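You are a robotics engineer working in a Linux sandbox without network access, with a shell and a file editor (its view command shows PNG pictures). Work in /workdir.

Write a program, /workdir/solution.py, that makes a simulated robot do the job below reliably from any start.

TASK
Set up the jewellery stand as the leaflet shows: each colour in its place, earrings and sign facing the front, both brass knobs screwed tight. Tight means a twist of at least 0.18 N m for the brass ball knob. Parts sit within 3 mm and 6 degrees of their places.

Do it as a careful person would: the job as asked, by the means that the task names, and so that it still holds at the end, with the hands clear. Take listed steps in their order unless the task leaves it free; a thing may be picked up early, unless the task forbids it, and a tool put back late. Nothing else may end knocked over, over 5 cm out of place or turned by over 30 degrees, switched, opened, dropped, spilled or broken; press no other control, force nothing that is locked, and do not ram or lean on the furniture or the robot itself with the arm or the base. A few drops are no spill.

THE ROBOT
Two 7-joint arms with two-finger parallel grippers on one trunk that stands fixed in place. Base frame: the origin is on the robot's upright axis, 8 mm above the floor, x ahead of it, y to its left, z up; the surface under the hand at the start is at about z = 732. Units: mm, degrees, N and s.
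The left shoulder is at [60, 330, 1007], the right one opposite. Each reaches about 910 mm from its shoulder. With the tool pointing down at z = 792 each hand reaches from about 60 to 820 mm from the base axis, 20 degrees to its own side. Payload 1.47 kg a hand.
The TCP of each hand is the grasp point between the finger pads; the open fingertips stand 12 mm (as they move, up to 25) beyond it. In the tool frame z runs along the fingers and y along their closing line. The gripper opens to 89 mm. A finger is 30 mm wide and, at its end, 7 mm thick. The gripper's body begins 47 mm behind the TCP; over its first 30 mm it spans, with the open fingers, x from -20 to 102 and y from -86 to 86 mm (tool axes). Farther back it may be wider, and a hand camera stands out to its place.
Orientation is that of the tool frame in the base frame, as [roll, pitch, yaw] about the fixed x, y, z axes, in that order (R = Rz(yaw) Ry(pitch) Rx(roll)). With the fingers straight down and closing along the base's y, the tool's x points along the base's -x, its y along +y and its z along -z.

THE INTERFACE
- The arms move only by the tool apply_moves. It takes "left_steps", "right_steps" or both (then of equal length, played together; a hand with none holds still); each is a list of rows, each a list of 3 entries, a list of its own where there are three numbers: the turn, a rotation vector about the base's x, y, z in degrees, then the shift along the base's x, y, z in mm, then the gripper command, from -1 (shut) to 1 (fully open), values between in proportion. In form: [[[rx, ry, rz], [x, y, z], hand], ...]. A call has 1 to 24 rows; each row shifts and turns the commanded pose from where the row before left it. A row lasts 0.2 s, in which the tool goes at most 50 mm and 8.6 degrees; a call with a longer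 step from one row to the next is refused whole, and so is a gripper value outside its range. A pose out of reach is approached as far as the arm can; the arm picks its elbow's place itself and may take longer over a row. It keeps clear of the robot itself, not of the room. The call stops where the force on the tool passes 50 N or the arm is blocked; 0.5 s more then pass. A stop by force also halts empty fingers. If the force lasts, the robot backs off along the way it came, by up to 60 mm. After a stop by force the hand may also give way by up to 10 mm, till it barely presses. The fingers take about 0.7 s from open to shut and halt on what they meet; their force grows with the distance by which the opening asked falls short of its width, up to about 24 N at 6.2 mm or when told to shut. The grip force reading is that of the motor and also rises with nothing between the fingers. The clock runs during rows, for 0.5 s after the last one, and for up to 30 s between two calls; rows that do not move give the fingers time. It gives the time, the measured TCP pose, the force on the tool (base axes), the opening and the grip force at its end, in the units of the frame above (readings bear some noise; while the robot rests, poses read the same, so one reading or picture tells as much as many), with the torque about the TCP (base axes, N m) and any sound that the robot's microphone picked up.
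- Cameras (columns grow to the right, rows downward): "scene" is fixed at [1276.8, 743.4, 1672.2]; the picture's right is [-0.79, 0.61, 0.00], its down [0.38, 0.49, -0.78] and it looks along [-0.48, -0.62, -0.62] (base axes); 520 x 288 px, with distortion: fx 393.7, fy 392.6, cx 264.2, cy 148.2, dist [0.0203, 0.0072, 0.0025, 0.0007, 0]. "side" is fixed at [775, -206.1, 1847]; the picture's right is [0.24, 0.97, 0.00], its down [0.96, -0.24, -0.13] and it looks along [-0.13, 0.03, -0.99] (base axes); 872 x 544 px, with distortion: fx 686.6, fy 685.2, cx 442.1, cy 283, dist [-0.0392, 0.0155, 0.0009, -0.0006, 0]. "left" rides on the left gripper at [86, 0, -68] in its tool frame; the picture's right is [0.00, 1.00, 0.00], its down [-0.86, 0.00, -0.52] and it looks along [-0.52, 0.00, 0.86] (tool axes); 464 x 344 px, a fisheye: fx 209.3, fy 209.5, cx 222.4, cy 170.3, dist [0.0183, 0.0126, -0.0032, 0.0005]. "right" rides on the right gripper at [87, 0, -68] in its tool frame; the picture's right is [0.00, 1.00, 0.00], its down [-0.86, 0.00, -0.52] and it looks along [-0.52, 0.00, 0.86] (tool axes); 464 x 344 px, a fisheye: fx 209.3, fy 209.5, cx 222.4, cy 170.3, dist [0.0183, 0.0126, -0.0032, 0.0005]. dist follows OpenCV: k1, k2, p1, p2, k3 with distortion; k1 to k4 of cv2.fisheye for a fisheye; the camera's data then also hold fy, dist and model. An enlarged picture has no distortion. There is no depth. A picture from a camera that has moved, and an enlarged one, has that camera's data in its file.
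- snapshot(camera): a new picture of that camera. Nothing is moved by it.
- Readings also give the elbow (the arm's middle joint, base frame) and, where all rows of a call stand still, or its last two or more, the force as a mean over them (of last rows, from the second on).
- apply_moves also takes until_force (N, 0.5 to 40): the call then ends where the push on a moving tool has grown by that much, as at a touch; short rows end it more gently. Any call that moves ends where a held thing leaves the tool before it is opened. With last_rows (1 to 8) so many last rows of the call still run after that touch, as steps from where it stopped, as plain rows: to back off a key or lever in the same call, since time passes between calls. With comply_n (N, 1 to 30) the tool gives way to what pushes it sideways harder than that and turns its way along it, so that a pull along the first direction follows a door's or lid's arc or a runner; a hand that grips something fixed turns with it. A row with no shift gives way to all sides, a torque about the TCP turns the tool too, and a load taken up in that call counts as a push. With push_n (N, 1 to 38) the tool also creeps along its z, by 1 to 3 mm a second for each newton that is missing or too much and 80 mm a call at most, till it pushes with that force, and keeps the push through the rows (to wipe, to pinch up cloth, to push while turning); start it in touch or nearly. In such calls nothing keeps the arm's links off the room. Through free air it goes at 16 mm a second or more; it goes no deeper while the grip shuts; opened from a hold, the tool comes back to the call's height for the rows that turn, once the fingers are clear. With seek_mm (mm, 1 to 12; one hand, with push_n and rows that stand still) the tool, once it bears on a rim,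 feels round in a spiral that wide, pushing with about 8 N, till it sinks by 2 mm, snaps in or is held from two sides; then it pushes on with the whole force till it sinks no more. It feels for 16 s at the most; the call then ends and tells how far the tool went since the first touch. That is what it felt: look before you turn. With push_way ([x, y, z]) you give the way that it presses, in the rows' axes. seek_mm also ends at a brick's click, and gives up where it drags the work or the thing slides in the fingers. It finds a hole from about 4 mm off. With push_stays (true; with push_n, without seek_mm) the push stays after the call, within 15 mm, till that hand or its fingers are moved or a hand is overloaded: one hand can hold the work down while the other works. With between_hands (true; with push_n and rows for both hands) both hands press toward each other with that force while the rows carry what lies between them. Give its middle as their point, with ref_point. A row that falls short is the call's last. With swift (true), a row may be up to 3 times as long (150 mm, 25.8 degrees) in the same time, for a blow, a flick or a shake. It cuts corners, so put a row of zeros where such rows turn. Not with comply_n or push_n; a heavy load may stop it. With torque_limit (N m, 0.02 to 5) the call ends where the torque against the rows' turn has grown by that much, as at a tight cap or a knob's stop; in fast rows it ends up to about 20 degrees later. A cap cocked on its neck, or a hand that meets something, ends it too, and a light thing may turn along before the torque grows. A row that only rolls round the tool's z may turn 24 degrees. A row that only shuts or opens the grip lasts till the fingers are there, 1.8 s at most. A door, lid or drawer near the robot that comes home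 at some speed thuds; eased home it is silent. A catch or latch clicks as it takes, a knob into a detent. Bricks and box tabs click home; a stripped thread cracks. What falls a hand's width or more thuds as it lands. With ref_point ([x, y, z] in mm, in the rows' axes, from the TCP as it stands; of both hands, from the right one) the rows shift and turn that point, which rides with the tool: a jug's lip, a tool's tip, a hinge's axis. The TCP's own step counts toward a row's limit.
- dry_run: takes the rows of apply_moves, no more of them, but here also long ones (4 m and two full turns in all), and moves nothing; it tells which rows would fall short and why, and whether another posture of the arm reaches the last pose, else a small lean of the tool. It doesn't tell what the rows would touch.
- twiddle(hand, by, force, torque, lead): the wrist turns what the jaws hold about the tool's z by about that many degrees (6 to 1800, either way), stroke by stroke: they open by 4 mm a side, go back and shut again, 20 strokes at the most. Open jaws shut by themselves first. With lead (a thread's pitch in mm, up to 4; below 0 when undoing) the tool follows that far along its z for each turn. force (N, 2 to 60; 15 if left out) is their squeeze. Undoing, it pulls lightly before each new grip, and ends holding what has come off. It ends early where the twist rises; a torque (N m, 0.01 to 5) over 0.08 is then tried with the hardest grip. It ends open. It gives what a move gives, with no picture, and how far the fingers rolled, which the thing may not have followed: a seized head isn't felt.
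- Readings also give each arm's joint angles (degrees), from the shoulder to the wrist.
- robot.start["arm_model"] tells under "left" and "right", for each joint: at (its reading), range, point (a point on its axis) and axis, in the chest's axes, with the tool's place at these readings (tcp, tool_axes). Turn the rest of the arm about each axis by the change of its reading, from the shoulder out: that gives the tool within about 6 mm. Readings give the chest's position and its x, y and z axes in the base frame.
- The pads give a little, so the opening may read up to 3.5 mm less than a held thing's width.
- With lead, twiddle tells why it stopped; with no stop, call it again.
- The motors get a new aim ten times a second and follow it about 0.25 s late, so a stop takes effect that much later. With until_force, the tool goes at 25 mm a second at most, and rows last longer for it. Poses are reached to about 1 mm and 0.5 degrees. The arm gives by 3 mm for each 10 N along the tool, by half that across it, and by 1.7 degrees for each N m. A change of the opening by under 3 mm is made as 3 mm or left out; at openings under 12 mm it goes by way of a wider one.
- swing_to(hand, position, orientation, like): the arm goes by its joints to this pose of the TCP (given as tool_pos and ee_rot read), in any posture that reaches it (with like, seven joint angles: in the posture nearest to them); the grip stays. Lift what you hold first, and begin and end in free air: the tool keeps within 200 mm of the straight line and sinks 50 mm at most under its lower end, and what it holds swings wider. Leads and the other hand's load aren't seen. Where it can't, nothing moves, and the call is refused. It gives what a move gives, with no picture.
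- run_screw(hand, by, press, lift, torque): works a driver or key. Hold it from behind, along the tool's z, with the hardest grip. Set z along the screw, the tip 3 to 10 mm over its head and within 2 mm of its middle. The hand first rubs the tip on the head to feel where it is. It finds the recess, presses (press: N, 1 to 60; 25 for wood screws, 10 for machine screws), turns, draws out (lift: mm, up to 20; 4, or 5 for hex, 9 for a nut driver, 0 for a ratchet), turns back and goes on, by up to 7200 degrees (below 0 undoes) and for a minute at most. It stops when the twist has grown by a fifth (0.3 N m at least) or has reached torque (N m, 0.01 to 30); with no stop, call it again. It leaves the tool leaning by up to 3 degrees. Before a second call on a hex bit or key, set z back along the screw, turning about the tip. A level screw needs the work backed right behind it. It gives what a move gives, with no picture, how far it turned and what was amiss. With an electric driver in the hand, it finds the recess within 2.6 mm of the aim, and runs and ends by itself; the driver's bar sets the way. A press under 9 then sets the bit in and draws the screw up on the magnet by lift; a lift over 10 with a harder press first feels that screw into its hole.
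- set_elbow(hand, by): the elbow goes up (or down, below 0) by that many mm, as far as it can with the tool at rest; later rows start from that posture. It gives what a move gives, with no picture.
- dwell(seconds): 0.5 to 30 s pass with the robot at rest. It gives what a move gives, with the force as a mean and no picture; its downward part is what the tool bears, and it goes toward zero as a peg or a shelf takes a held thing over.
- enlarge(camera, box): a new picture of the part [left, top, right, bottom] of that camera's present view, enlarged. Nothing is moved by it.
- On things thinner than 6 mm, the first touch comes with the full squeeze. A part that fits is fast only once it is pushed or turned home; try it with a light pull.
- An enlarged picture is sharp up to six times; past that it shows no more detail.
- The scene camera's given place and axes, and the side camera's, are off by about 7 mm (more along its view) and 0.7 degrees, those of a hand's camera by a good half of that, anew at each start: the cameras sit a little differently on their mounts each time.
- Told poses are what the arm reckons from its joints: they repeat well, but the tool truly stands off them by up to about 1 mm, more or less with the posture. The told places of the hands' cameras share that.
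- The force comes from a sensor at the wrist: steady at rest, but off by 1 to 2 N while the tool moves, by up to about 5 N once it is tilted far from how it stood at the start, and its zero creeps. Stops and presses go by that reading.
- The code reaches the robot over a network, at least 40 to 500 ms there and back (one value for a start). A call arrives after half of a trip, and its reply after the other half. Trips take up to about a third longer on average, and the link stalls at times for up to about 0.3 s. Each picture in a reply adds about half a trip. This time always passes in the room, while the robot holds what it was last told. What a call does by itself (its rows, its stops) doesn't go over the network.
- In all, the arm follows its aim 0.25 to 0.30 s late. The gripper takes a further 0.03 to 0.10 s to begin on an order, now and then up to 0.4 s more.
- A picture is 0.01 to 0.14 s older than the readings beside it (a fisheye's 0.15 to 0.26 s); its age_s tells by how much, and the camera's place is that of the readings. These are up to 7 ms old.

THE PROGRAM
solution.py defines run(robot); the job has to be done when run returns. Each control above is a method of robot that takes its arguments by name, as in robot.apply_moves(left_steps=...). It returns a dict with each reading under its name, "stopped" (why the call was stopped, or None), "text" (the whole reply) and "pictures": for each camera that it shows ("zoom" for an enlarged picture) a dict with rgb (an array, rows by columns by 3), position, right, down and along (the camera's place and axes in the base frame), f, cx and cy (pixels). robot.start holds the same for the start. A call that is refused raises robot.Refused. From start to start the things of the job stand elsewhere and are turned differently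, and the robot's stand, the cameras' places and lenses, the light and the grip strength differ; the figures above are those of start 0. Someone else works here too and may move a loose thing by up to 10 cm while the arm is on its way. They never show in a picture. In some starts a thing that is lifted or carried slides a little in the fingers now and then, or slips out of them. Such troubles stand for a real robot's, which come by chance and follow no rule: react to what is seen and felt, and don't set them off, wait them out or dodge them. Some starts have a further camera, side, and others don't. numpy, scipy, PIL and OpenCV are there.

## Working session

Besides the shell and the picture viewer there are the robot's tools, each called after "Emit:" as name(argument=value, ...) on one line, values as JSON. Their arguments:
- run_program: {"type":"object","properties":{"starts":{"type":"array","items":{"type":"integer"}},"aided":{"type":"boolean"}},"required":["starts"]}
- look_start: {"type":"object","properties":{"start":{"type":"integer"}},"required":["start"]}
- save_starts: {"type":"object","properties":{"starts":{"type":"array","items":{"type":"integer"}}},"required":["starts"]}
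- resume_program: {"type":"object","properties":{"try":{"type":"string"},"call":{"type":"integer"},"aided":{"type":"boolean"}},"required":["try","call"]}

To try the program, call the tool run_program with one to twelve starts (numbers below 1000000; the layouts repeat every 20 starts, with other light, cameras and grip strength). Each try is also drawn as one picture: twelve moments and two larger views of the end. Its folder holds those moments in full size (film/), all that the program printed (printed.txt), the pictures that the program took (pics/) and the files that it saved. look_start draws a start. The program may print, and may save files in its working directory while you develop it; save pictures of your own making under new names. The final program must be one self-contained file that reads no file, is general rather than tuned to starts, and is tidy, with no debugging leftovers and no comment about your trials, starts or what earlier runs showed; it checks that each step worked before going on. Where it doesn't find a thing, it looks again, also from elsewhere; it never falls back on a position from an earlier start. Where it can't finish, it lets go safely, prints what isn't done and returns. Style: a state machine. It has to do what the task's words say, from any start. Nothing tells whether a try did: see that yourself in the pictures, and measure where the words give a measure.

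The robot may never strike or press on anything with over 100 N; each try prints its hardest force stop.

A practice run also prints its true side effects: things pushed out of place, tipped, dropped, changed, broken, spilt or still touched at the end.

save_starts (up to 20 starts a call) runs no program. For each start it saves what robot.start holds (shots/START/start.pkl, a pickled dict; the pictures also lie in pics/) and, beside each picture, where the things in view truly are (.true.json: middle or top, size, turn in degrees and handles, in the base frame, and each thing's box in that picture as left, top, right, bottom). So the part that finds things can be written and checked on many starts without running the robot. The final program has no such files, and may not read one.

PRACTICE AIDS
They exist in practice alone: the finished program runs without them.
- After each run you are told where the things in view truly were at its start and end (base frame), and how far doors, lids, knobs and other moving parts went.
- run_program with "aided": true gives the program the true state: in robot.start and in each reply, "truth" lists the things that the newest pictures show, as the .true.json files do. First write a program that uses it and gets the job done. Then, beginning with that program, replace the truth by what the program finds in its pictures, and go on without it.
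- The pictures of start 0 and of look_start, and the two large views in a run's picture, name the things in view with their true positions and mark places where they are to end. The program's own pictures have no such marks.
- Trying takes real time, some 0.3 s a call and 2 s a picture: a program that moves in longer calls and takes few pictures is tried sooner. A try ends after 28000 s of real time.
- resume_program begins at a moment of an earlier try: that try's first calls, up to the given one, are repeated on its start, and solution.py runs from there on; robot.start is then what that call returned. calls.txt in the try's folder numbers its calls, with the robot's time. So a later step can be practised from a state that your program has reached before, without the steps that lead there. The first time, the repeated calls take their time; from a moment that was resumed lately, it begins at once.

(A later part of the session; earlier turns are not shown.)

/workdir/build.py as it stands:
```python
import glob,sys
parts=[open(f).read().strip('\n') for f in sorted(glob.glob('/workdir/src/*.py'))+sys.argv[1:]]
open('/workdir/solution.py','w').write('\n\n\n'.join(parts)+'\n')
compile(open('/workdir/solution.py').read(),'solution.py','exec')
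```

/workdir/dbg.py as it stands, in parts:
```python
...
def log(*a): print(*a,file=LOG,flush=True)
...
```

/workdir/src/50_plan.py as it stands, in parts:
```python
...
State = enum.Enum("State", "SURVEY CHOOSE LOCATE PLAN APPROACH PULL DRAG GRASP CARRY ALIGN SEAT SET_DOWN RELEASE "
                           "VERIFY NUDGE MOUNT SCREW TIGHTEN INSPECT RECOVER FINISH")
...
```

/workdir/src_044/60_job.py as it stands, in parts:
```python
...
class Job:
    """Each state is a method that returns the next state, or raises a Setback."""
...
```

```bash
cd /workdir && cat src/50_plan.py
```

```text
# ---------------------------------------------------------------------------
# Planning: which hand takes a part how, and where it is set down on the way
# ---------------------------------------------------------------------------

State = enum.Enum("State", "SURVEY CHOOSE LOCATE PLAN APPROACH PULL DRAG GRASP CARRY ALIGN SEAT SET_DOWN RELEASE "
                           "VERIFY NUDGE MOUNT SCREW TIGHTEN INSPECT RECOVER FINISH")

LEAST_ROOM = 0.9
HOVER = 45.0
RUN_UP = 9.0  # How far beside its slot a finger comes down to push a leaning plate.

# How parts are pinched: the part's tilt as in RESTS, the height of the pinched spot along its z, the
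# closing axis, the width, how far the fingers reach down past that spot, and a cost.
PINCHES = {
    "post": [(0, 74, Y, 14, 14, 0), (90, 58, Y, 14, 5.5, 1)],
    "bridge": [(0, 7, X, 42, 5.6, 0)],
    "knob": [(0, 8.5, Y, KNOB_WIDTH, 6, 0), (0, 22, Y, 16, 4.5, 3), (100, 6.3, Y, KNOB_WIDTH, 8, 1)],
    "cone": [(0, 16, Y, 25, 5.5, 0), (0, 32, Y, 14, 6, 5), (106, 14.5, Y, 25, 9, 1)],
    "ring": [(0, 5.5, Y, 23, 4.2, 0), (50, 4, Y, 23, 5, 1), (90, 4, Y, 23, 6, 1)],
    "card": [(0, 58, X, 2.4, 8, 0), (0, 61, X, 2.4, 5, 0.5), (-90, 48, Y, 50, 0.9, 12), (90, 46, Y, 50, 3, 12)],
    "pad": [(0, 12, Y, 39.6, 5.5, 0), (90, 8, Y, 39.6, 4, 1), (180, 6, Y, 39.6, 6, 1)],
    "sign": [(0, 42, Y, 58, 12, 0), (0, 44, X, 3, 10, 12), (-90, 40, Y, 58, 1.2, 12), (90, 40, Y, 58, 1.2, 12)],
}
# How far from the middle of the pads the pinched spot may be.
ASIDES = {"bridge": (8, 16), "card": (8, 16), "pad": (9, 17, 24), "sign": (9, 18)}

# The tilts from which a part falls onto its base when it is let go.
RIGHTING = {"cone": (18, 28, 36), "knob": (15, 30), "ring": (15, 30, 45), "pad": (20, 40, 55)}


@dataclass(eq=False)
class Grasp:
    pose: np.ndarray
    width: float
    cost: float = 0.0
    plain: bool = False
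    axial: bool = False


@dataclass(eq=False)
class Station:
    """A place for a part: the pose in which it comes to rest, and those in which it may be taken or let go."""

    pose: np.ndarray
    variants: list
    seat: bool = False
    goal: bool = False


@dataclass
class Reach:
    """A way to reach a station: which of its variants, as seen from its pose, and how far the fingers open."""

    cost: float
    station: Station
    variant: np.ndarray
    opening: float


@dataclass
class Move:
    """A hand's move with a part, which it grasps and carries, pulls from behind, or drags by its top."""

    hand: Hand
    grasp: Grasp
    pick: Reach
    put: Reach
    manner: State = State.GRASP
    doubt: float = 0.0

    @property
    def cost(self):
        return self.grasp.cost + self.pick.cost + self.put.cost + self.doubt

    def resembles(self, other):
        """In how many respects two moves of one hand are alike: in their grasp, and in where they end."""
        alike = (norm(turn_between(self.grasp.pose, other.grasp.pose)) < 8,
                 norm((self.put.station.pose - other.put.station.pose)[:3, 3]) < 100)
        return sum(alike) * (self.hand is other.hand)


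@functools.lru_cache(maxsize=None)
def grasps(kind):
    """The poses of the tool in a part's frame: at several leans, with the part at the pads' middle or sides."""
    result, leans = [], both_ways(range(7, 50, 6 if kind in ("card", "pad", "sign") else 10))
    for tilt, height, across, width, below, cost in PINCHES[kind]:
        sides, tip = (0, 180) if tilt or SYMMETRY[kind] >= 180 else (0,), finger_tip(width)
        pad = np.array(list(itertools.product(np.arange(-14.5, 15), [width / 2 - 0.6], tip - np.arange(0.5, 38))))
        for side, lean, aside in itertools.product(sides, leans, both_ways(ASIDES.get(kind, (5, 9.5)))):
            sine, cosine = np.sin(np.radians(lean)), np.cos(np.radians(lean))
            depth = (below - 12.7 * abs(sine) - aside * sine - 3 * (1 - cosine)) / cosine
            tool = pointing_down([0, 0, 0], heading(across) - 90 + side, lean) @ shift(-aside, 0, depth - tip)
            tool = shift(z=height) @ turn(-tilt * Y) @ tool
            if SYMMETRY[kind]:
                area = (SHAPES[kind].distance(apply(tool, pad)) < 0).sum()
                firm, frailty = area > (24 if below > 3 else 2), 50 / max(area, 1) + 1.2 * abs(aside) / SHAPES[kind].radius
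            else:
                firm, frailty = depth > (2.5 if tilt else 0.8), 0.06 * abs(aside) + 1.5 * max(0, 1 - depth * cosine / below)
            if firm and SHAPES[kind].distance(apply(tool, [CAMERA_PLACE]))[0] > 35:
                result.append(Grasp(tool, width, cost + frailty, not cost, not (lean or aside)))
    return result


@functools.lru_cache(maxsize=None)
def touches(kind, side):
    """The poses of the tool in a plate's frame in which a fingertip touches its top, at the front (1) or back (-1)."""
    (face, _, top), result = SHAPES[kind].corners[0].max(0), []
    for opening, azimuth, lean in itertools.product((20, 40), range(0, 360, 30), both_ways(range(7, 50, 7))):
        tool, corners = pointing_down([0, 0, 0], azimuth, lean), hand_shape(opening).corners[0]
        finger = np.linspace(corners[:, None], corners[None], 60).reshape(-1, 3)
        heights = apply(tool, finger)[:, 2]
        tip = finger[heights < heights.min() + 5]
        inner, outer = sorted((apply(tool, tip * [1, sign, 1]) * [side, 1, 1] for sign in (1, -1)), key=lambda p: p[0, 0])
        for points in [inner] + [outer] * int(outer[:, 0].min() - inner[:, 0].max() > RUN_UP + 5):
            front = points[points[:, 0] < points[:, 0].min() + 0.1].mean(0)
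            result += [Grasp(shift(side * (face - front[0]), y - front[1], top - heights.min() - 5) @ tool, opening,
                             (points is inner) + 2 * bool(azimuth % 90) + abs(y) / 20) for y in both_ways((10, 18))]
    return tuple(result)


class Planner:
    """Finds the next move of a part. It shuns moves like those that have failed before."""

    def __init__(self, scene, hands, part, failed=()):
        self.scene, self.hands, self.part, self.kind, self.failed = scene, hands, part, part.kind, failed
        self.source = self.station(part.pose, step=6, seat=scene.seat_of(part.kind, part.pose) is not None)
        self.loose_card = self.kind == "card" and self.source.seat
        if self.loose_card:  # Closing fingers can take the lean out of it.
            lean = np.degrees(np.arcsin(part.pose[2, 0]))
            self.source.variants = [(turn(share * lean * Y, 5 * Z), (1 - share) * abs(lean) / 3) for share in (1, 0.5, 0)]
        self.fallen_plate = part.kind in SLOTTED and tilt_of(part.pose) > 45
        self.candidates = functools.lru_cache(maxsize=None)(self.within_reach)
        self.reach = functools.lru_cache(maxsize=None)(self.best_reach)

    def station(self, pose, cost=0.0, step=15, **flags):
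        yaws = range(0, 360, SYMMETRY[self.kind] or step)
        if self.kind == "bridge":  # It is too long to be swung round in front of the leaflet.
            yaws = [180 * (pose[:3, 0] @ self.part.pose[:3, 0] < 0)]
        return Station(pose, [(turn(yaw * Z), cost) for yaw in yaws], **flags)

    def righting(self, pose):
        """A station at which the part may also be let go tilted, to fall onto its base."""
        station, base = self.station(pose), self.part.shape.corners[0]
        for yaw, tilt, spin in itertools.product(range(0, 360, SYMMETRY[self.kind] or 30), RIGHTING[self.kind],
                                                 range(0, 360, SYMMETRY[self.kind] or 360)):
            tilted = turn(yaw * Z) @ turn(tilt * Y, base[:, 2].min() / 2 * Z) @ turn(spin * Z)
            lift = base[:, 2].min() - apply(tilted, base if self.kind == "cone" else self.part.shape.cloud)[:, 2].min()
            station.variants += [(shift(z=lift + fall) @ tilted, (tilt / 25) ** 2 + fall / 3) for fall in (1, 4, 8)]
        return station

    def free_seats(self):
        """Stations at the empty seats in the part's tray and on the stand."""
        scene, kind, stations = self.scene, self.kind, []
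        sockets = np.array([seat[:2, 3] for seat in scene.tray_seats("post")])
        for seat in scene.seats(kind):
            in_tray = scene.board_under(seat) is not scene.plinth
            usable = in_tray or (scene.borne(kind, seat) and kind not in ("bridge", "knob"))
            if usable and not scene.in_the_way(self.part, way_into(kind, seat)):
                wide = kind == "cone" and norm(sockets - seat[:2, 3]).min() < 1
                cost = in_tray * (4 if kind == "card" else 1)
                stations.append(self.righting(seat) if wide else self.station(seat, cost, seat=True))
        return stations

    def clear_spots(self):
        """Poses on the table, the trays and the plinth with level, bare ground all round."""
        scene, radius = self.scene, self.part.shape.radius + 3
        marks = np.vstack([apply(board.pose, np.vstack([board.shape.points, board.shape.skin])) for board in scene.boards])
        for x, y in itertools.product((-200, -160, -120, -72, -28, 18, 60), range(-560, 561, 40)):
            point = apply(scene.row, [x, y, 0])
            point[2] = scene.ground(point[None])[0]
            if norm((marks - point)[:, :2]).min() > radius and all(
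                    thing.shape.distance(apply(inverse(thing.pose), point + np.outer([10, 50, 90], Z))).min() > radius + 18
                    for thing in scene.known(self.part, *scene.boards)):
                yield shift(*point) @ turn(heading(scene.row[:3, 0]) * Z)

    def nearest_first(self, stations, *ends):
        return sorted(stations, key=lambda s: sum(norm((s.pose - end.pose)[:3, 3]) ** 1.2 for end in (self.source, *ends)))

    def standing_spots(self):
        lying = tilt_of(self.source.pose) > 15 and self.kind in RIGHTING
        return [self.righting(pose) if lying else self.station(pose) for pose in self.clear_spots()]

    def lying_spots(self):
        """Stations at which the part lies on its side, pointing in various directions."""
        shape, spots = self.part.shape, self.nearest_first(map(self.station, self.clear_spots()))
        face_up = self.fallen_plate and self.source.pose[2, 0] > 0
        lying = centred(shape, turn(RESTS[self.kind][0 if face_up else 1][0] * Y), np.zeros(3))
        lying = shift(z=-apply(lying, shape.cloud)[:, 2].min()) @ lying
        return [self.station(spot.pose @ turn(yaw * Z) @ lying) for spot in spots[:40:5] for yaw in range(0, 360, 45)]

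    def within_reach(self, station, hand, usable=None):
        """For each grasp: the variants of a station that the arm can reach, with their costs, the cheapest first."""
        usable = usable or [grasp for grasp in grasps(self.kind)
                            if not (station.goal and self.kind == "knob" and grasp.width < KNOB_WIDTH)]
        variants, extras = map(np.array, zip(*station.variants))
        tools = station.pose @ variants[None] @ np.array([grasp.pose for grasp in usable])[:, None]
        leans = np.degrees(np.arccos(np.clip(-tools[..., 2, 2], -1, 1)))
        stretches = norm(tools[..., :3, 3] - 247 * tools[..., :3, 2] - hand.arm.shoulder)
        which = np.argwhere((leans < 62) & (stretches < LONGEST_STRETCH + 80) & (np.abs(tools[..., 2, 1]) < 0.55))
        result = {}
        if len(which):
            tools, leans = tools[tuple(which.T)], leans[tuple(which.T)]
            postures, strains = hand.arm.postures(tools, self.fallen_plate)
            gaps = self.scene.room_for_balls(*hand.arm.balls(postures), self.part)
            costs = strains + (leans / 30) ** 2 + extras[which[:, 1]] + np.maximum(25 - gaps, 0) / 6
            if self.kind in (*SLOTTED, "pad", "bridge"):  # A low camera sees these, or their places, poorly.
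                costs += 4 * np.maximum(-tools[:, 2, 0], 0)
            costs[gaps < 6] = np.inf
            for index in np.argsort(costs)[:np.isfinite(costs).sum()]:
                result.setdefault(usable[which[index, 0]], []).append((costs[index], variants[which[index, 1]]))
        return result

    def best_reach(self, station, hand, grasp, usable=None):
        """The cheapest way to reach a station with a grasp that leaves room for the hand, or None."""
        best, scene = None, self.scene if self.loose_card and station is self.source else self.scene.without(self.part)
        for cost, variant in self.candidates(station, hand, usable).get(grasp, []):
            if best and best.cost <= cost:
                break
            tool = station.pose @ variant @ grasp.pose
            for margin in (6, 10, 16):
                opening = max(13, round(grasp.width + margin))
                if self.scene.room(hand_shape(opening), tool, self.part, most=2) < LEAST_ROOM:
                    break
                gap = min(scene.room(hand_shape(opening), shift(z=z) @ tool, most=7) for z in (4, 25, HOVER))
                if gap < LEAST_ROOM or hand.arm.postures(shift(z=HOVER) @ tool, self.fallen_plate)[1][0] == np.inf:
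                    continue
                total = cost + (16 - margin) / 10 + 4 * (1 - gap / 7) ** 2
                if not best or total < best.cost:
                    best = Reach(total, station, variant, opening)
        return best

    def carry(self, source, target):
        """The cheapest single carry from one station to another, or None."""
        best, least = None, np.inf
        for hand in self.hands:
            picks = self.candidates(source, hand, None)
            puts = self.candidates(target, hand, None) if picks else {}
            bounds = [(g.cost + picks[g][0][0] + puts[g][0][0], g) for g in picks if g in puts]
            for bound, grasp in sorted(bounds, key=lambda entry: entry[0]):
                if least <= bound:
                    break
                pick = self.reach(source, hand, grasp)
                put = pick and self.reach(target, hand, grasp)
                if put:
                    move = Move(hand, grasp, pick, put)
                    move.doubt = 2 * sum(map(move.resembles, self.failed))
                    if move.cost < least:
                        best, least = move, move.cost
        return best

    def first_carry(self, place):
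        """The first carry of the shortest way to the part's place, or None."""
        source, goal = self.source, self.station(place, seat=True, goal=True)
        if not any(self.reach(source, hand, grasp) for hand in self.hands for grasp in self.candidates(source, hand, None)):
            return None
        direct = self.carry(source, goal)
        if direct and direct.cost < 10:
            return direct
        ways, onward = [(direct.cost - 6, direct)] if direct else [], []
        waypoints = [station for station in self.free_seats() if not np.allclose(station.pose, place)]
        waypoints += self.standing_spots() if self.kind in STANDING else []
        waypoints = [station for station in self.nearest_first(waypoints, goal)
                     if norm((station.pose - source.pose)[:3, 3]) > 10 or tilt_of(source.pose) > 15]
        for station in waypoints:
            last = self.carry(self.station(station.pose), goal)
            first = last and self.carry(source, station)
            onward += [(station, last)] if last else []
            ways += [(first.cost + last.cost, first)] if first else []
            if len(ways) >= 5 or (len(onward) >= 12 and tilt_of(source.pose) > 45):
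                break
        if min((cost for cost, _ in ways), default=np.inf) > 20:
            for station in waypoints + (self.lying_spots() if tilt_of(source.pose) > 45 else []):
                first, rest = self.carry(source, station), self.station(station.pose)
                seconds = ((self.carry(rest, later), last) for later, last in onward[:12 if self.fallen_plate else 6] if first)
                ways += itertools.islice(((first.cost + second.cost + last.cost + 6, first)
                                          for second, last in seconds if second), 2)
                if len(ways) >= 12:
                    break
        return min(ways, key=lambda way: way[0])[1] if ways else None

    def carry_aside(self, solids):
        """A carry that takes the part well away from some (shape, pose) pairs and from the plinth, or None."""
        plinth, moves = self.scene.plinth, []
        for station in self.nearest_first(self.free_seats()) + self.nearest_first(self.standing_spots()):
            solid = self.part.shape, station.pose
            if gap_between(solid, (plinth.shape, plinth.pose), 65) >= 65 \
                    and all(gap_between(solid, other, 32) >= 32 for other in solids):
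                moves += filter(None, [self.carry(self.source, station)])
            if len(moves) >= 6:
                break
        return min(moves, key=lambda move: move.cost - 3 * move.put.station.seat, default=None)

    def put_down(self, hand, station):
        """A way to a station, or else to any free one, with the part as it now sits in the hand; or None."""
        grasp = Grasp(inverse(hand.grip), hand.width)
        others = self.free_seats() + (self.standing_spots() if self.kind in STANDING else [])
        return next(filter(None, (self.best_reach(one, hand, grasp, (grasp,))
                                  for one in [station, *self.nearest_first(others)])), None)

    def laid_level(self, pose):
        """The pose let down onto the ground, or None if the part might tip or catch on an edge there."""
        shape, steps = self.part.shape, np.linspace(-1, 1, 41)
        half = np.abs(pose[2, :3]) < 0.7
        grid = np.array(list(itertools.product(*[steps if level else [0] for level in half])))
        heights = self.scene.ground(apply(pose, shape.middle + grid * (shape.half_size + 4)))
        bearing = grid[heights == heights.max()][:, half]
        drop = apply(pose, shape.cloud)[:, 2].min() - heights.max()
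        if drop < -2 or max(*bearing.min(0), *-bearing.max(0)) > -0.25:
            return None
        return shift(z=-drop) @ pose

    def pulling_poses(self, fingers, outward):
        """Poses of the tool with the fingertips behind the part, and then such with the fingertips on top of it."""
        part, solid = self.part, (self.part.shape, self.part.pose)
        heights = apply(part.pose, part.shape.cloud)[:, 2]
        spots = [(0, min(8, np.ptp(heights) - 2))] * int(np.ptp(heights) > 7) + [(0, 0), (12, 0)]
        for (nearer, depth), lean in itertools.product(spots, range(0, 60, 4)):
            tool = pointing_down(part.middle, heading(outward), lean)
            tip = min(apply(tool, fingers.corners[0] * [1, 0, 1]), key=lambda corner: corner[2])
            tool = shift(*[*part.middle[:2], heights.max() - depth] - nearer * outward - tip) @ tool
            while depth and gap_between((fingers, tool), solid, 2) < 2:
                tool = shift(*outward) @ tool
            yield tool, State.PULL if depth else State.DRAG

    def drag(self, place):
        """A move that draws the part toward the robot until it can be taken, or None."""
        scene, part, middle, drags = self.scene, self.part, self.part.middle, []
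        if self.kind in ("knob", "cone") or (self.source.seat and self.kind != "bridge"):
            return None
        hand = min(self.hands, key=lambda one: norm(middle - one.arm.shoulder))
        axes = [X] if self.kind == "bridge" else np.eye(3)
        outward = unit([1, 1, 0] * max((sign * part.pose[:3, :3] @ axis for axis in axes for sign in (1, -1)),
                                       key=lambda way: way[:2] @ (middle - hand.arm.shoulder)[:2]))
        opening = round(min(60, 0.8 * part.shape.radius))
        for tool, manner in self.pulling_poses(hand_shape(opening), outward):
            if (hand.arm.postures([tool, shift(z=HOVER) @ tool])[1] < np.inf).all() \
                    and scene.room(hand_shape(opening), tool, part) > 0:
                break
        else:
            return None
        touch = Grasp(inverse(part.pose) @ tool, opening)
        for pull, yaw in itertools.product(range(18, 190, 12), both_ways((10, 20))):
            end = self.laid_level(shift(*-pull * outward) @ turn(yaw * Z, middle) @ part.pose)
            if end is None or np.radians(abs(yaw)) * part.shape.radius > 0.6 * pull:
                continue
            blockers = scene.in_the_way(part, way_along(part.pose, end))
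            cleared = scene.without(part, *blockers)
            level = shift(z=(part.pose - end)[2, 3]) @ end @ touch.pose
            postures, strains = hand.arm.postures(level)
            if strains[0] == np.inf or cleared.room_for_balls(*hand.arm.balls(postures))[0] < 10 \
                    or any(cleared.room(hand_shape(opening), pose) < 0 for pose in straight(tool, level, 15)):
                continue
            short = Planner(cleared, self.hands, Thing(part.kind, part.colour, shift(*6 * outward) @ end))
            if short.carry(short.source, short.station(place) if self.kind == "bridge" else short.source):
                cost = (pull + abs(yaw)) / 40 + len(blockers)
                drags.append(Move(hand, touch, Reach(0, self.source, np.eye(4), opening),
                                  Reach(cost, self.station(end), np.eye(4), opening), manner))
            if len(drags) >= 10:
                break
        return min(drags, key=lambda move: move.cost, default=None)

    def poke(self, place, side):
        """The hand and the touch with which a plate at its place is best pushed from the front (1) or back (-1)."""
        station, best, least = self.station(place), None, np.inf
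        options = [(touch.cost + ways[0][0], hand, touch) for hand in self.hands
                   for touch, ways in self.within_reach(station, hand, touches(self.kind, side)).items()]
        for cost, hand, touch in sorted(options, key=lambda option: option[0]):
            if least <= cost:
                break
            tools = [place @ shift(side * x, 0, z) @ touch.pose for x in (RUN_UP, -3.5 - 1.5 * side) for z in (0, 20, HOVER)]
            gap = min(self.scene.room(hand_shape(touch.width), tool, self.part, most=6) for tool in tools)
            if gap > LEAST_ROOM and cost + 6 - gap < least and (hand.arm.postures(tools)[1] < np.inf).all():
                best, least = (hand, touch), cost + 6 - gap
        if not best:
            raise Setback(f"no hand has room to straighten the {self.part}")
        return best

    def stroke(self, place):
        """The hand and the run of its poses with which a knob at a place is screwed on fastest."""
        yaws, options = np.arange(0, -720, -7.5), []
        for hand, grasp in itertools.product(self.hands, [grasp for grasp in grasps(self.kind) if grasp.plain]):
            tools = [place @ turn(yaw * Z) @ grasp.pose for yaw in yaws[:48]]
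            postures, strains = hand.arm.postures(tools)
            free = (strains < np.inf) & (self.scene.room_for_balls(*hand.arm.balls(postures), self.part) > 12)
            for index in np.flatnonzero(free):
                free[index] = self.scene.room(hand_shape(grasp.width + 14), tools[index], self.part, most=1) > 0
            run = []
            for index, yaw in enumerate(yaws):
                smooth = abs(postures[index % 48, 6] - postures[index % 48 - 1, 6]) < 30
                run = (run * int(smooth) + [yaw]) * int(free[index % 48])
                options.append((len(run) * (1 + 2 * grasp.axial) - 4 * grasp.cost, hand, grasp, run))
        _, hand, grasp, run = max(options, key=lambda option: option[0])
        if len(run) < 4:
            raise Setback("no hand has room to turn the knob")
        return hand, [place @ turn(yaw * Z) @ grasp.pose for yaw in (run[::3] if grasp.axial else run)]


def way_into(kind, seat):
    """The poses through which a part comes down into a seat."""
    return [shift(z=z) @ seat for z in np.arange(0, FITS[kind][1] + 26, 12)]


def way_along(start, end):
    """The poses through which a part is dragged."""
    return straight(shift(z=(end - start)[2, 3]) @ start, end, 15)
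```

```bash
cd /workdir && ls runs | tail -8 && ls runs/046_start81 | grep -v '^[oj][0-9]' && cat runs/046_start81/printed.txt | tail -5 && cat src/35_scene.py
```

```text
044_start94
044_start96
045_start96
046_start81
046_start82
046_start83
046_start84
046_start94
calls.txt
film
film.png
log.txt
pics
printed.txt
solution.py
knob 1: tightened with 0.37 N m
ring 2: the red ring is no longer where it was
The stand is set up.
tilts ca1 ca1
real 1967 s, cpu 303 s, 482 MB
# ---------------------------------------------------------------------------
# The scene: where things are, and how they are found in pictures
# ---------------------------------------------------------------------------

SURE, LIKELY, FAINT = 0.6, 0.45, 0.3


@dataclass(eq=False)
class Thing:
    kind: str
    colour: str
    pose: np.ndarray = None

    @property
    def shape(self):
        return SHAPES[self.kind]

    @property
    def middle(self):
        return apply(self.pose, self.shape.middle)

    def __str__(self):
        return f"{self.colour} {self.kind}"


def centred(shape, orientation, point):
    """The pose with that orientation that has the shape's middle at the point."""
    return shift(*(point - apply(orientation, shape.middle))) @ orientation


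@functools.lru_cache(maxsize=None)
def attitudes(kind, leaning):
    """The orientations in which to look for a part: those in which it rests, or all that there are."""
    def round_trip(period, step):
        return np.linspace(0, period, max(1, round(period / step)), endpoint=False)

    if leaning:
        return [turn(yaw * Z) @ turn(tilt * Y) @ turn(spin * Z) for tilt in range(10, 180, 20)
                for yaw in round_trip(360, 20 / np.sin(np.radians(tilt))) for spin in round_trip(SYMMETRY[kind], 22)]
    step = np.clip(np.degrees(4 / SHAPES[kind].radius), 4, 20)
    return [turn(yaw * Z) @ turn(tilt * Y) for tilt, period in RESTS[kind] for yaw in round_trip(period, step)]


class Scene:
    def __init__(self):
        self.table = NOMINAL_TABLE
        self.fixed = {kind: Thing(kind, "grey" if "tray" in kind else "cream") for kind in (*BOARDS, "leaflet")}
        self.plinth, self.leaflet = self.fixed["plinth"], self.fixed["leaflet"]
        self.boards = [self.fixed[kind] for kind in BOARDS]
        kinds = {"post": ["gold"] * 2, "bridge": ["walnut"], "knob": ["gold"] * 2, "cone": ["grey"] * 3,
                 **LEAFLET_COLOURS, "sign": ["black"]}
        self.parts = [Thing(kind, colour) for kind, colours in kinds.items() for colour in colours]

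    def known(self, *but):
        return [t for t in (*self.fixed.values(), *self.parts) if t.pose is not None and t not in but]

    def solids(self, *but):
        return [(thing.shape, thing.pose) for thing in self.known(*but)]

    def without(self, *parts):
        scene = copy.copy(self)
        scene.parts = [part for part in self.parts if part not in parts]
        return scene

    @property
    def row(self):
        """The plinth's frame, turned round if need be so that its x points away from the robot."""
        return self.plinth.pose @ turn(180 * Z * (self.plinth.pose[0, 0] < 0))

    def places(self, kind):
        """The poses in which the stand holds parts of a kind."""
        return [self.plinth.pose @ shift(*place) for place in PLACES[kind]]

    def is_built_in(self, part):
        return part.pose is not None and any(norm((place - part.pose)[:3, 3]) < 7 for place in self.places(part.kind))

    def borne(self, kind, place):
        """Whether the part that bears a place on the stand is there already."""
        return FITS[kind][0] == "plinth" or any(
            part.kind == FITS[kind][0] and self.is_built_in(part)
            and part.shape.distance(apply(inverse(part.pose), place[None, :3, 3]))[0] < 7 for part in self.parts)

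    def tray_of(self, kind):
        return self.fixed["frame tray" if kind in ("post", "bridge", "knob", "cone") else "jewellery tray"]

    def tray_seats(self, kind):
        """The poses in which their tray holds parts of a kind."""
        return [self.tray_of(kind).pose @ shift(*place) for place in TRAY_SEATS.get(kind, ())]

    def seats(self, kind):
        """All the poses in which a tray or the stand can hold a part. A card also fits into the sign's slot."""
        return self.tray_seats(kind) + self.places(kind) + self.places("sign") * (kind == "card")

    def seat_of(self, kind, pose):
        """The seat in which a part with this pose sits, or None."""
        return next((seat for seat in self.seats(kind) if norm((seat - pose)[:3, 3]) < 6), None)

    def ground(self, points):
        """The height of the table, tray or plinth under each point."""
        heights = np.full(len(points), self.table)
        for board in self.known(self.leaflet, *self.parts):
            local = apply(inverse(board.pose), points)
            for corners in board.shape.corners:
                over = ((local > corners.min(0)) & (local < corners.max(0)))[:, :2].all(1)
                heights[over] = board.pose[2, 3] + corners[:, 2].max()
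        return heights

    def board_under(self, pose):
        return next((board for board in self.boards
                     if (np.abs(apply(inverse(board.pose), pose[:3, 3])) < board.shape.half_size)[:2].all()), None)

    def gap_below(self, shape, pose):
        points = apply(pose, np.vstack([shape.cloud, shape.points]))
        return float((points[:, 2] - self.ground(points)).min())

    def landings(self, shape, orientation, picture, ray):
        """The poses along a line of sight in which a shape touches the table, a tray or the plinth."""
        lowest = self.table - apply(centred(shape, orientation, np.zeros(3)), shape.cloud)[:, 2].min()
        poses = [centred(shape, orientation, picture.at_height(ray, lowest + level))
                 for level in np.arange(0, PLINTH_TOP + 1, 2)]
        return [pose for pose in poses if abs(self.gap_below(shape, pose)) < 1.5] or poses[:1]

    def tidied(self, thing, pose):
        """The plainest of the poses that look the same: flat on the ground if nearly so, a round part's y level."""
        shape = thing.shape
        if thing.kind in ("ring", "bridge") and pose[2, 2] < 0:
            pose = pose @ turn(180 * Y, shape.middle)
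        if tilt_of(pose) < 60 / shape.radius and thing.kind in STANDING:
            pose = turn(swing(pose[:3, 2], Z), apply(pose, shape.middle)) @ pose
        seat = self.seat_of(thing.kind, pose)
        if thing.kind == "post" and seat is not None and tilt_of(pose) < 6:  # Gripped askew, it would jam in its socket.
            pose = centred(shape, seat, apply(pose, shape.middle))
        height = self.gap_below(shape, pose) if seat is None else (pose - seat)[2, 3]
        if abs(height) < 2.4:
            pose = shift(z=-height) @ pose
        if SYMMETRY[thing.kind]:
            return pose
        board = min(self.boards, key=lambda b: b.shape.distance(apply(inverse(b.pose), pose[None, :3, 3]))[0])
        level = np.cross(Z, pose[:3, 2]) if tilt_of(pose) > 8 else board.pose[:3, 1]
        return pose @ turn((heading(level @ pose[:3, :3]) - 90) * Z)

    def rate(self, thing, pose, pictures):
        """How well the pictures bear out that a thing has this pose (0 to 1)."""
        solids, colour = self.solids(thing), thing.colour
        if colour == "grey" and pose[2, 3] > self.table + POST_SHOULDER:  # The bridge throws its colour on a cone.
            colour = "tinged"
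        scores, weights = np.transpose([likeness(p, thing.shape, colour, pose, solids) for p in pictures])
        return float(scores @ weights / max(weights.sum(), 0.5))

    def overlaps(self, thing, pose):
        points = apply(pose, thing.shape.middle + 0.8 * (thing.shape.points - thing.shape.middle))
        return any((shape.distance(apply(inverse(place), points)) < 0).mean() > 0.3
                   for shape, place in self.solids(thing, *self.boards))

    def find_fixed(self, thing, pictures, middle, reach, yaws):
        """Look for the plinth, a tray or the leaflet. Returns how well the best pose is borne out, and that pose."""
        shape, guesses = thing.shape, []
        middle = np.array([*middle[:2], self.table + shape.middle[2]])
        for picture in pictures:
            finder = Finder(picture, middle, reach + shape.radius, 4.0)
            slid = [(*finder.slide(shape, thing.colour, centred(shape, turn(yaw * Z), middle), reach), yaw)
                    for yaw in yaws]
            guesses += [centred(shape, turn(yaw * Z), picture.at_height(ray, middle[2]))
                        for _, ray, yaw in sorted(slid, key=lambda entry: -entry[0])[:2]]
        solids, rise = self.solids(thing), 20 if thing is self.plinth else 2
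        poses = [fit(pictures, shape, guess, solids, 16, rise) for guess in guesses]
        if thing is self.plinth:
            poses += [pose @ turn(180 * Z) for pose in poses]

        def support(pose):
            scores, counts = np.transpose([edge_support(p, shape, fit([p], shape, pose, solids, 4, 10, 1), solids)
                                           for p in pictures])
            return float(scores @ counts / max(counts.sum(), 120))

        return max(((support(pose), pose) for pose in poses), key=lambda entry: entry[0])

    def find_leaflet(self, pictures, reach):
        """Look for the leaflet, which stands between the robot and the plinth."""
        shape = self.leaflet.shape

        def support(pose, slack):
            scores, counts = np.transpose([edge_support(picture, shape, pose, [], slack) for picture in pictures])
            return float(scores @ counts / max(counts.sum(), 60))

        guesses = [self.row @ shift(x, y) @ turn(yaw * Z) for x in range(-230, -110, 20)
                   for y in both_ways(range(30, reach, 30)) for yaw in (-8, 0, 8)]
        guesses.sort(key=lambda pose: -support(pose, 8))
        poses = [fit(pictures, shape, guess, [], 16, 0.1) for guess in guesses[:8]]
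        return max(((support(pose, 2), pose) for pose in poses), key=lambda entry: entry[0])

    def guesses(self, thing, picture, middle, reach, orientations, spots):
        """Scores and rough poses of a loose part that a picture may show within reach mm of a point."""
        shape, found = thing.shape, []
        middle, near = np.array([*middle[:2], self.table + TRAY_TOP]), max(18.0, 0.8 * shape.radius)
        finder = Finder(picture, middle, reach + shape.radius, max(1.0, shape.radius / 60),
                        self.solids(thing, *self.boards))
        for pixel in finder.spots(thing.colour, near, spots):
            point = picture.at_height(finder.view.ray(pixel), middle[2] + 5)
            slid = [(*finder.slide(shape, thing.colour, centred(shape, o, point), near), o) for o in orientations]
            slid.sort(key=lambda entry: -entry[0])
            least = 0.8 * slid[0][0]
            for _ in range(3):
                found += slid[:1]
                slid = [entry for entry in slid if entry[0] > least and angle(entry[2][:3, 2], found[-1][2][:3, 2]) > 35]
        found.sort(key=lambda entry: -entry[0])
        distinct = [(score, ray, o) for rank, (score, ray, o) in enumerate(found)
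                    if not any(angle(ray, other) < 0.7 and angle(o[:3, 2], p[:3, 2]) < 10 for _, other, p in found[:rank])]
        return [(score, pose) for score, ray, orientation in distinct[:8]
                for pose in self.landings(shape, orientation, picture, ray)]

    def best_of(self, thing, poses, pictures):
        rated = [(self.rate(thing, pose, pictures), pose) for pose in poses if not self.overlaps(thing, pose)]
        return max(rated, key=lambda entry: entry[0], default=(0.0, None))

    def find_in(self, thing, pictures, seat):
        """Look for a part in a seat, in which it has some play. Returns the best rating and its pose."""
        guesses = [seat] + [shift(z=5) @ seat] * (thing.kind == "knob")
        if thing.kind in SLOTTED:
            guesses = [seat @ turn(lean * Y, 5 * Z) for lean in both_ways((2, 4, SLOT_PLAY, 1.5 * SLOT_PLAY))]
            guesses += [seat @ shift(0, 2 * side, 5.7) @ turn(12 * side * X) for side in (1, -1)]
        spin = 0.7 if thing.kind in SLOTTED else 3.0
        return self.best_of(thing, [fit(pictures, thing.shape, guess, self.solids(thing), near, 0.7, 1.5, spin)
                                    for guess in guesses for near in (1.6, 4)], pictures)

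    def refind(self, thing, picture):
        """Rate a part where it was just seen, and correct its pose, though not along the line of sight."""
        spin, tilt = 3 if SYMMETRY[thing.kind] else 0.01, 0.3 if thing.kind in SLOTTED else 0.01
        pose = fit([picture], thing.shape, thing.pose, self.solids(thing), 2.5, 0.01, tilt, spin)
        sight = unit(picture.eye - thing.middle)
        along = (apply(pose, thing.shape.middle) - thing.middle) @ sight
        return self.rate(thing, pose, [picture]), shift(*-along * sight[:2]) @ pose

    def find_seated(self, thing, pictures, middle, reach):
        """Look for a part in the seats near a point. Returns the best rating and its pose."""
        return max((self.find_in(thing, pictures, seat) for seat in self.seats(thing.kind)
                    if norm((seat[:3, 3] - middle)[:2]) < reach and not self.overlaps(thing, seat)),
                   key=lambda entry: entry[0], default=(0.0, None))

    def turned_round(self, thing, pictures):
        """Whether the pictures show a card or the sign facing the other way than its pose says."""
        rating = self.rate(thing, thing.pose, pictures)
        return SYMMETRY[thing.kind] == 360 and self.rate(thing, thing.pose @ turn(180 * Z), pictures) > 1.12 * rating

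    def find_loose(self, thing, pictures, middle, reach, leaning=False):
        """Look for a part that rests, or leans on something, near a point. Returns the best rating and its pose."""
        spots, solids = 3 if leaning else 70 if thing.colour in ("grey", "black") else 8, self.solids(thing)
        guesses = [guess for picture in pictures
                   for guess in self.guesses(thing, picture, middle, reach, attitudes(thing.kind, leaning), spots)]
        guesses = [pose for _, pose in sorted(guesses, key=lambda entry: -entry[0])]
        level = [fit(pictures, thing.shape, pose, solids, 2.5, 0.7, 1.0) for pose in guesses[:12] if not leaning]
        tilted = [fit(pictures, thing.shape, pose, solids, 4, 3.0, 12.0) for pose in guesses[:12 if leaning else 3]]
        return self.best_of(thing, level + tilted, pictures)

    def find(self, thing, pictures, middle, reach):
        """Look for a part within reach mm of a point, in the likelier poses first. Returns a rating and the pose."""
        best = self.find_seated(thing, pictures, middle, reach)
        for leaning, enough in ((False, LIKELY), (True, SURE)):
            if best[0] > enough:
                break
            score, pose = self.find_loose(thing, pictures, middle, reach, leaning)
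            if score > best[0] + 0.04 * leaning:
                best = score, pose
        return best

    def room(self, shape, pose, *but, most=12.0):
        """The gap between a shape and the table and the things on it, measured up to most mm."""
        gap = min(most, apply(pose, shape.cloud)[:, 2].min() - self.table)
        for thing in self.known(*but):
            doubt = 4.0 * (thing is self.leaflet)
            if gap > -1:
                gap = gap_between((shape, pose), (thing.shape, thing.pose), gap + doubt) - doubt
        return gap

    def in_the_way(self, part, poses):
        """The other parts that a part would touch in any of these poses, except those that it is built onto."""
        return [other for other in self.known(part, *self.fixed.values())
                if (other.kind == part.kind or not self.is_built_in(other))
                and any(gap_between((part.shape, pose), (other.shape, other.pose), 3) < 3 for pose in poses)]

    def overshadowed(self):
        """The low parts beside the plinth, which the finished frame would make hard to reach."""
        return [part for part in self.known(*self.fixed.values()) if not self.board_under(part.pose)
                and apply(part.pose, part.shape.cloud)[:, 2].max() < self.table + PLINTH_TOP + 1
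                and gap_between((part.shape, part.pose), (self.plinth.shape, self.plinth.pose), 45) < 45]

    def room_for_balls(self, middles, radii, *but):
        """The same for each of several sets of balls."""
        points = middles.reshape(-1, 3)
        gaps = [points[:, 2] - self.table] + [
            thing.shape.distance(apply(inverse(thing.pose), points)) if thing.shape.radius > 50
            else norm(points - thing.middle) - thing.shape.radius for thing in self.known(*but)]
        return (np.min(gaps, axis=0).reshape(middles.shape[:2]) - radii).min(1)

    def anchor(self, board, pictures, *but):
        """Measure a board afresh and shift what lies on it along. Returns that shift, or None if the board is gone."""
        solids, rise = self.solids(board), 1 if board is self.plinth else 0.01
        guess = shift(z=self.table - board.pose[2, 3]) @ board.pose
        if sum(len(picture.outline(board.shape, guess, solids)[0]) for picture in pictures) < 100:
            return np.eye(4)

        def supports(pose):
            return [edge_support(picture, board.shape, pose, solids)[0] for picture in pictures]

        pose = max((fit(pictures, board.shape, guess, solids, reach, rise, spin=2) for reach in (1.6, 6)),
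                   key=lambda pose: sum(supports(pose)))
        if max(supports(pose)) < LIKELY:
            return None
        return self.shift_board(board, pose @ inverse(board.pose), *but)

    def shift_board(self, board, change, *but):
        load = [part for part in self.known(*self.fixed.values(), *but) if self.board_under(part.pose) is board]
        for thing in (board, *load):
            thing.pose = change @ thing.pose
        return change

    def settle(self):
        """Put the plinth back on the table: the height at which a camera has seen it holds for that view alone."""
        self.shift_board(self.plinth, shift(z=self.table - self.plinth.pose[2, 3]))

    def true_place(self, kind, place, pictures):
        """A place on the stand, corrected for the play of the part that bears it."""
        bearer = FITS[kind][0]
        if bearer == "plinth":
            return place
        drawn = min(self.places(bearer), key=lambda pose: norm((pose - place)[:3, 3]))
        solids = self.solids(*(part for part in self.parts if part.kind == bearer))
        return fit(pictures, SHAPES[bearer], drawn, solids, 1.6, 0.01, spin=0.5) @ inverse(drawn) @ place

    def calibrate(self, cameras, views, finger_views):
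        """Measure how the cameras sit on the hands and how far the arms disagree, together with the plinth's place."""
        def unpack(values):
            """The change of the plinth's pose, and for each camera those of its mount and its bias."""
            return shift(*values[:3]) @ turn(values[3] * Z, self.plinth.middle), {
                camera: (shift(*own[:3]) @ turn(own[3:6]), own[6:]) for camera, own in zip(cameras, values[4:].reshape(2, 9))}

        def as_seen(view, values):
            """Where the plinth or the fingers would have to be to look the same without these changes."""
            change, of_cameras = unpack(values)
            (nudge, bias), eye = of_cameras[view.camera], view.pose
            pose = view.tool if view in finger_views else shift(*-bias) @ change @ self.plinth.pose
            return eye @ inverse(eye @ nudge) @ pose

        sights = [(view, self.plinth.shape, functools.partial(as_seen, view), self.solids(self.plinth)) for view in views]
        sights += [(view, finger_shape(view.opening), functools.partial(as_seen, view), None) for view in finger_views]
        for reach in (6, 1.6):
            change, of_cameras = unpack(adjust(sights, [10, 10, 10, 2, *np.repeat([4, 0.6, 1] * 2, 3)], reach))
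            for camera, (nudge, bias) in of_cameras.items():
                camera.mount, camera.bias = camera.mount @ nudge, camera.bias + bias
            self.shift_board(self.plinth, change)
        self.table = self.plinth.pose[2, 3]
        for tray in self.boards[1:]:
            tray.pose[2, 3] = self.table
            tray.pose = fit(views, tray.shape, tray.pose, self.solids(tray), 10, 0.01)

    def balance_colours(self, camera, pictures):
        """Take a camera's colour cast from the trays, which are plain grey."""
        grid, greys = list(itertools.product(range(-90, 91, 10), range(-120, 121, 10), [TRAY_TOP])), [[1, 1, 1]]
        for picture, tray in itertools.product(pictures, self.boards[1:]):
            points = apply(tray.pose, grid)
            seen = picture.free(points, self.solids(tray)) & (picture.camera is camera)
            greys.extend(np.maximum(sample(picture.rgb, picture.project(points)[None])[0, seen], 1))
        camera.gains = np.float32(np.median([grey[1] / np.array(grey) for grey in greys], axis=0))
```

```bash
cd /workdir && cat > x.py <<'E'
print(os.getcwd())
_ch=Job.on_choose;FORCED=[]
def on_choose(self):
    r=_ch(self);w=os.getcwd()
    if not FORCED and (('start85' in w and self.step.kind=='pad') or ('start86' in w and self.step.kind=='ring')):
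        FORCED.append(1);self.surveyed=False;log('FORCED SURVEY');return State.SURVEY
    return r
Job.on_choose=on_choose
E
python3 build.py dbg.py x.py && cp -r src src_047
```

```text
(no output)
```

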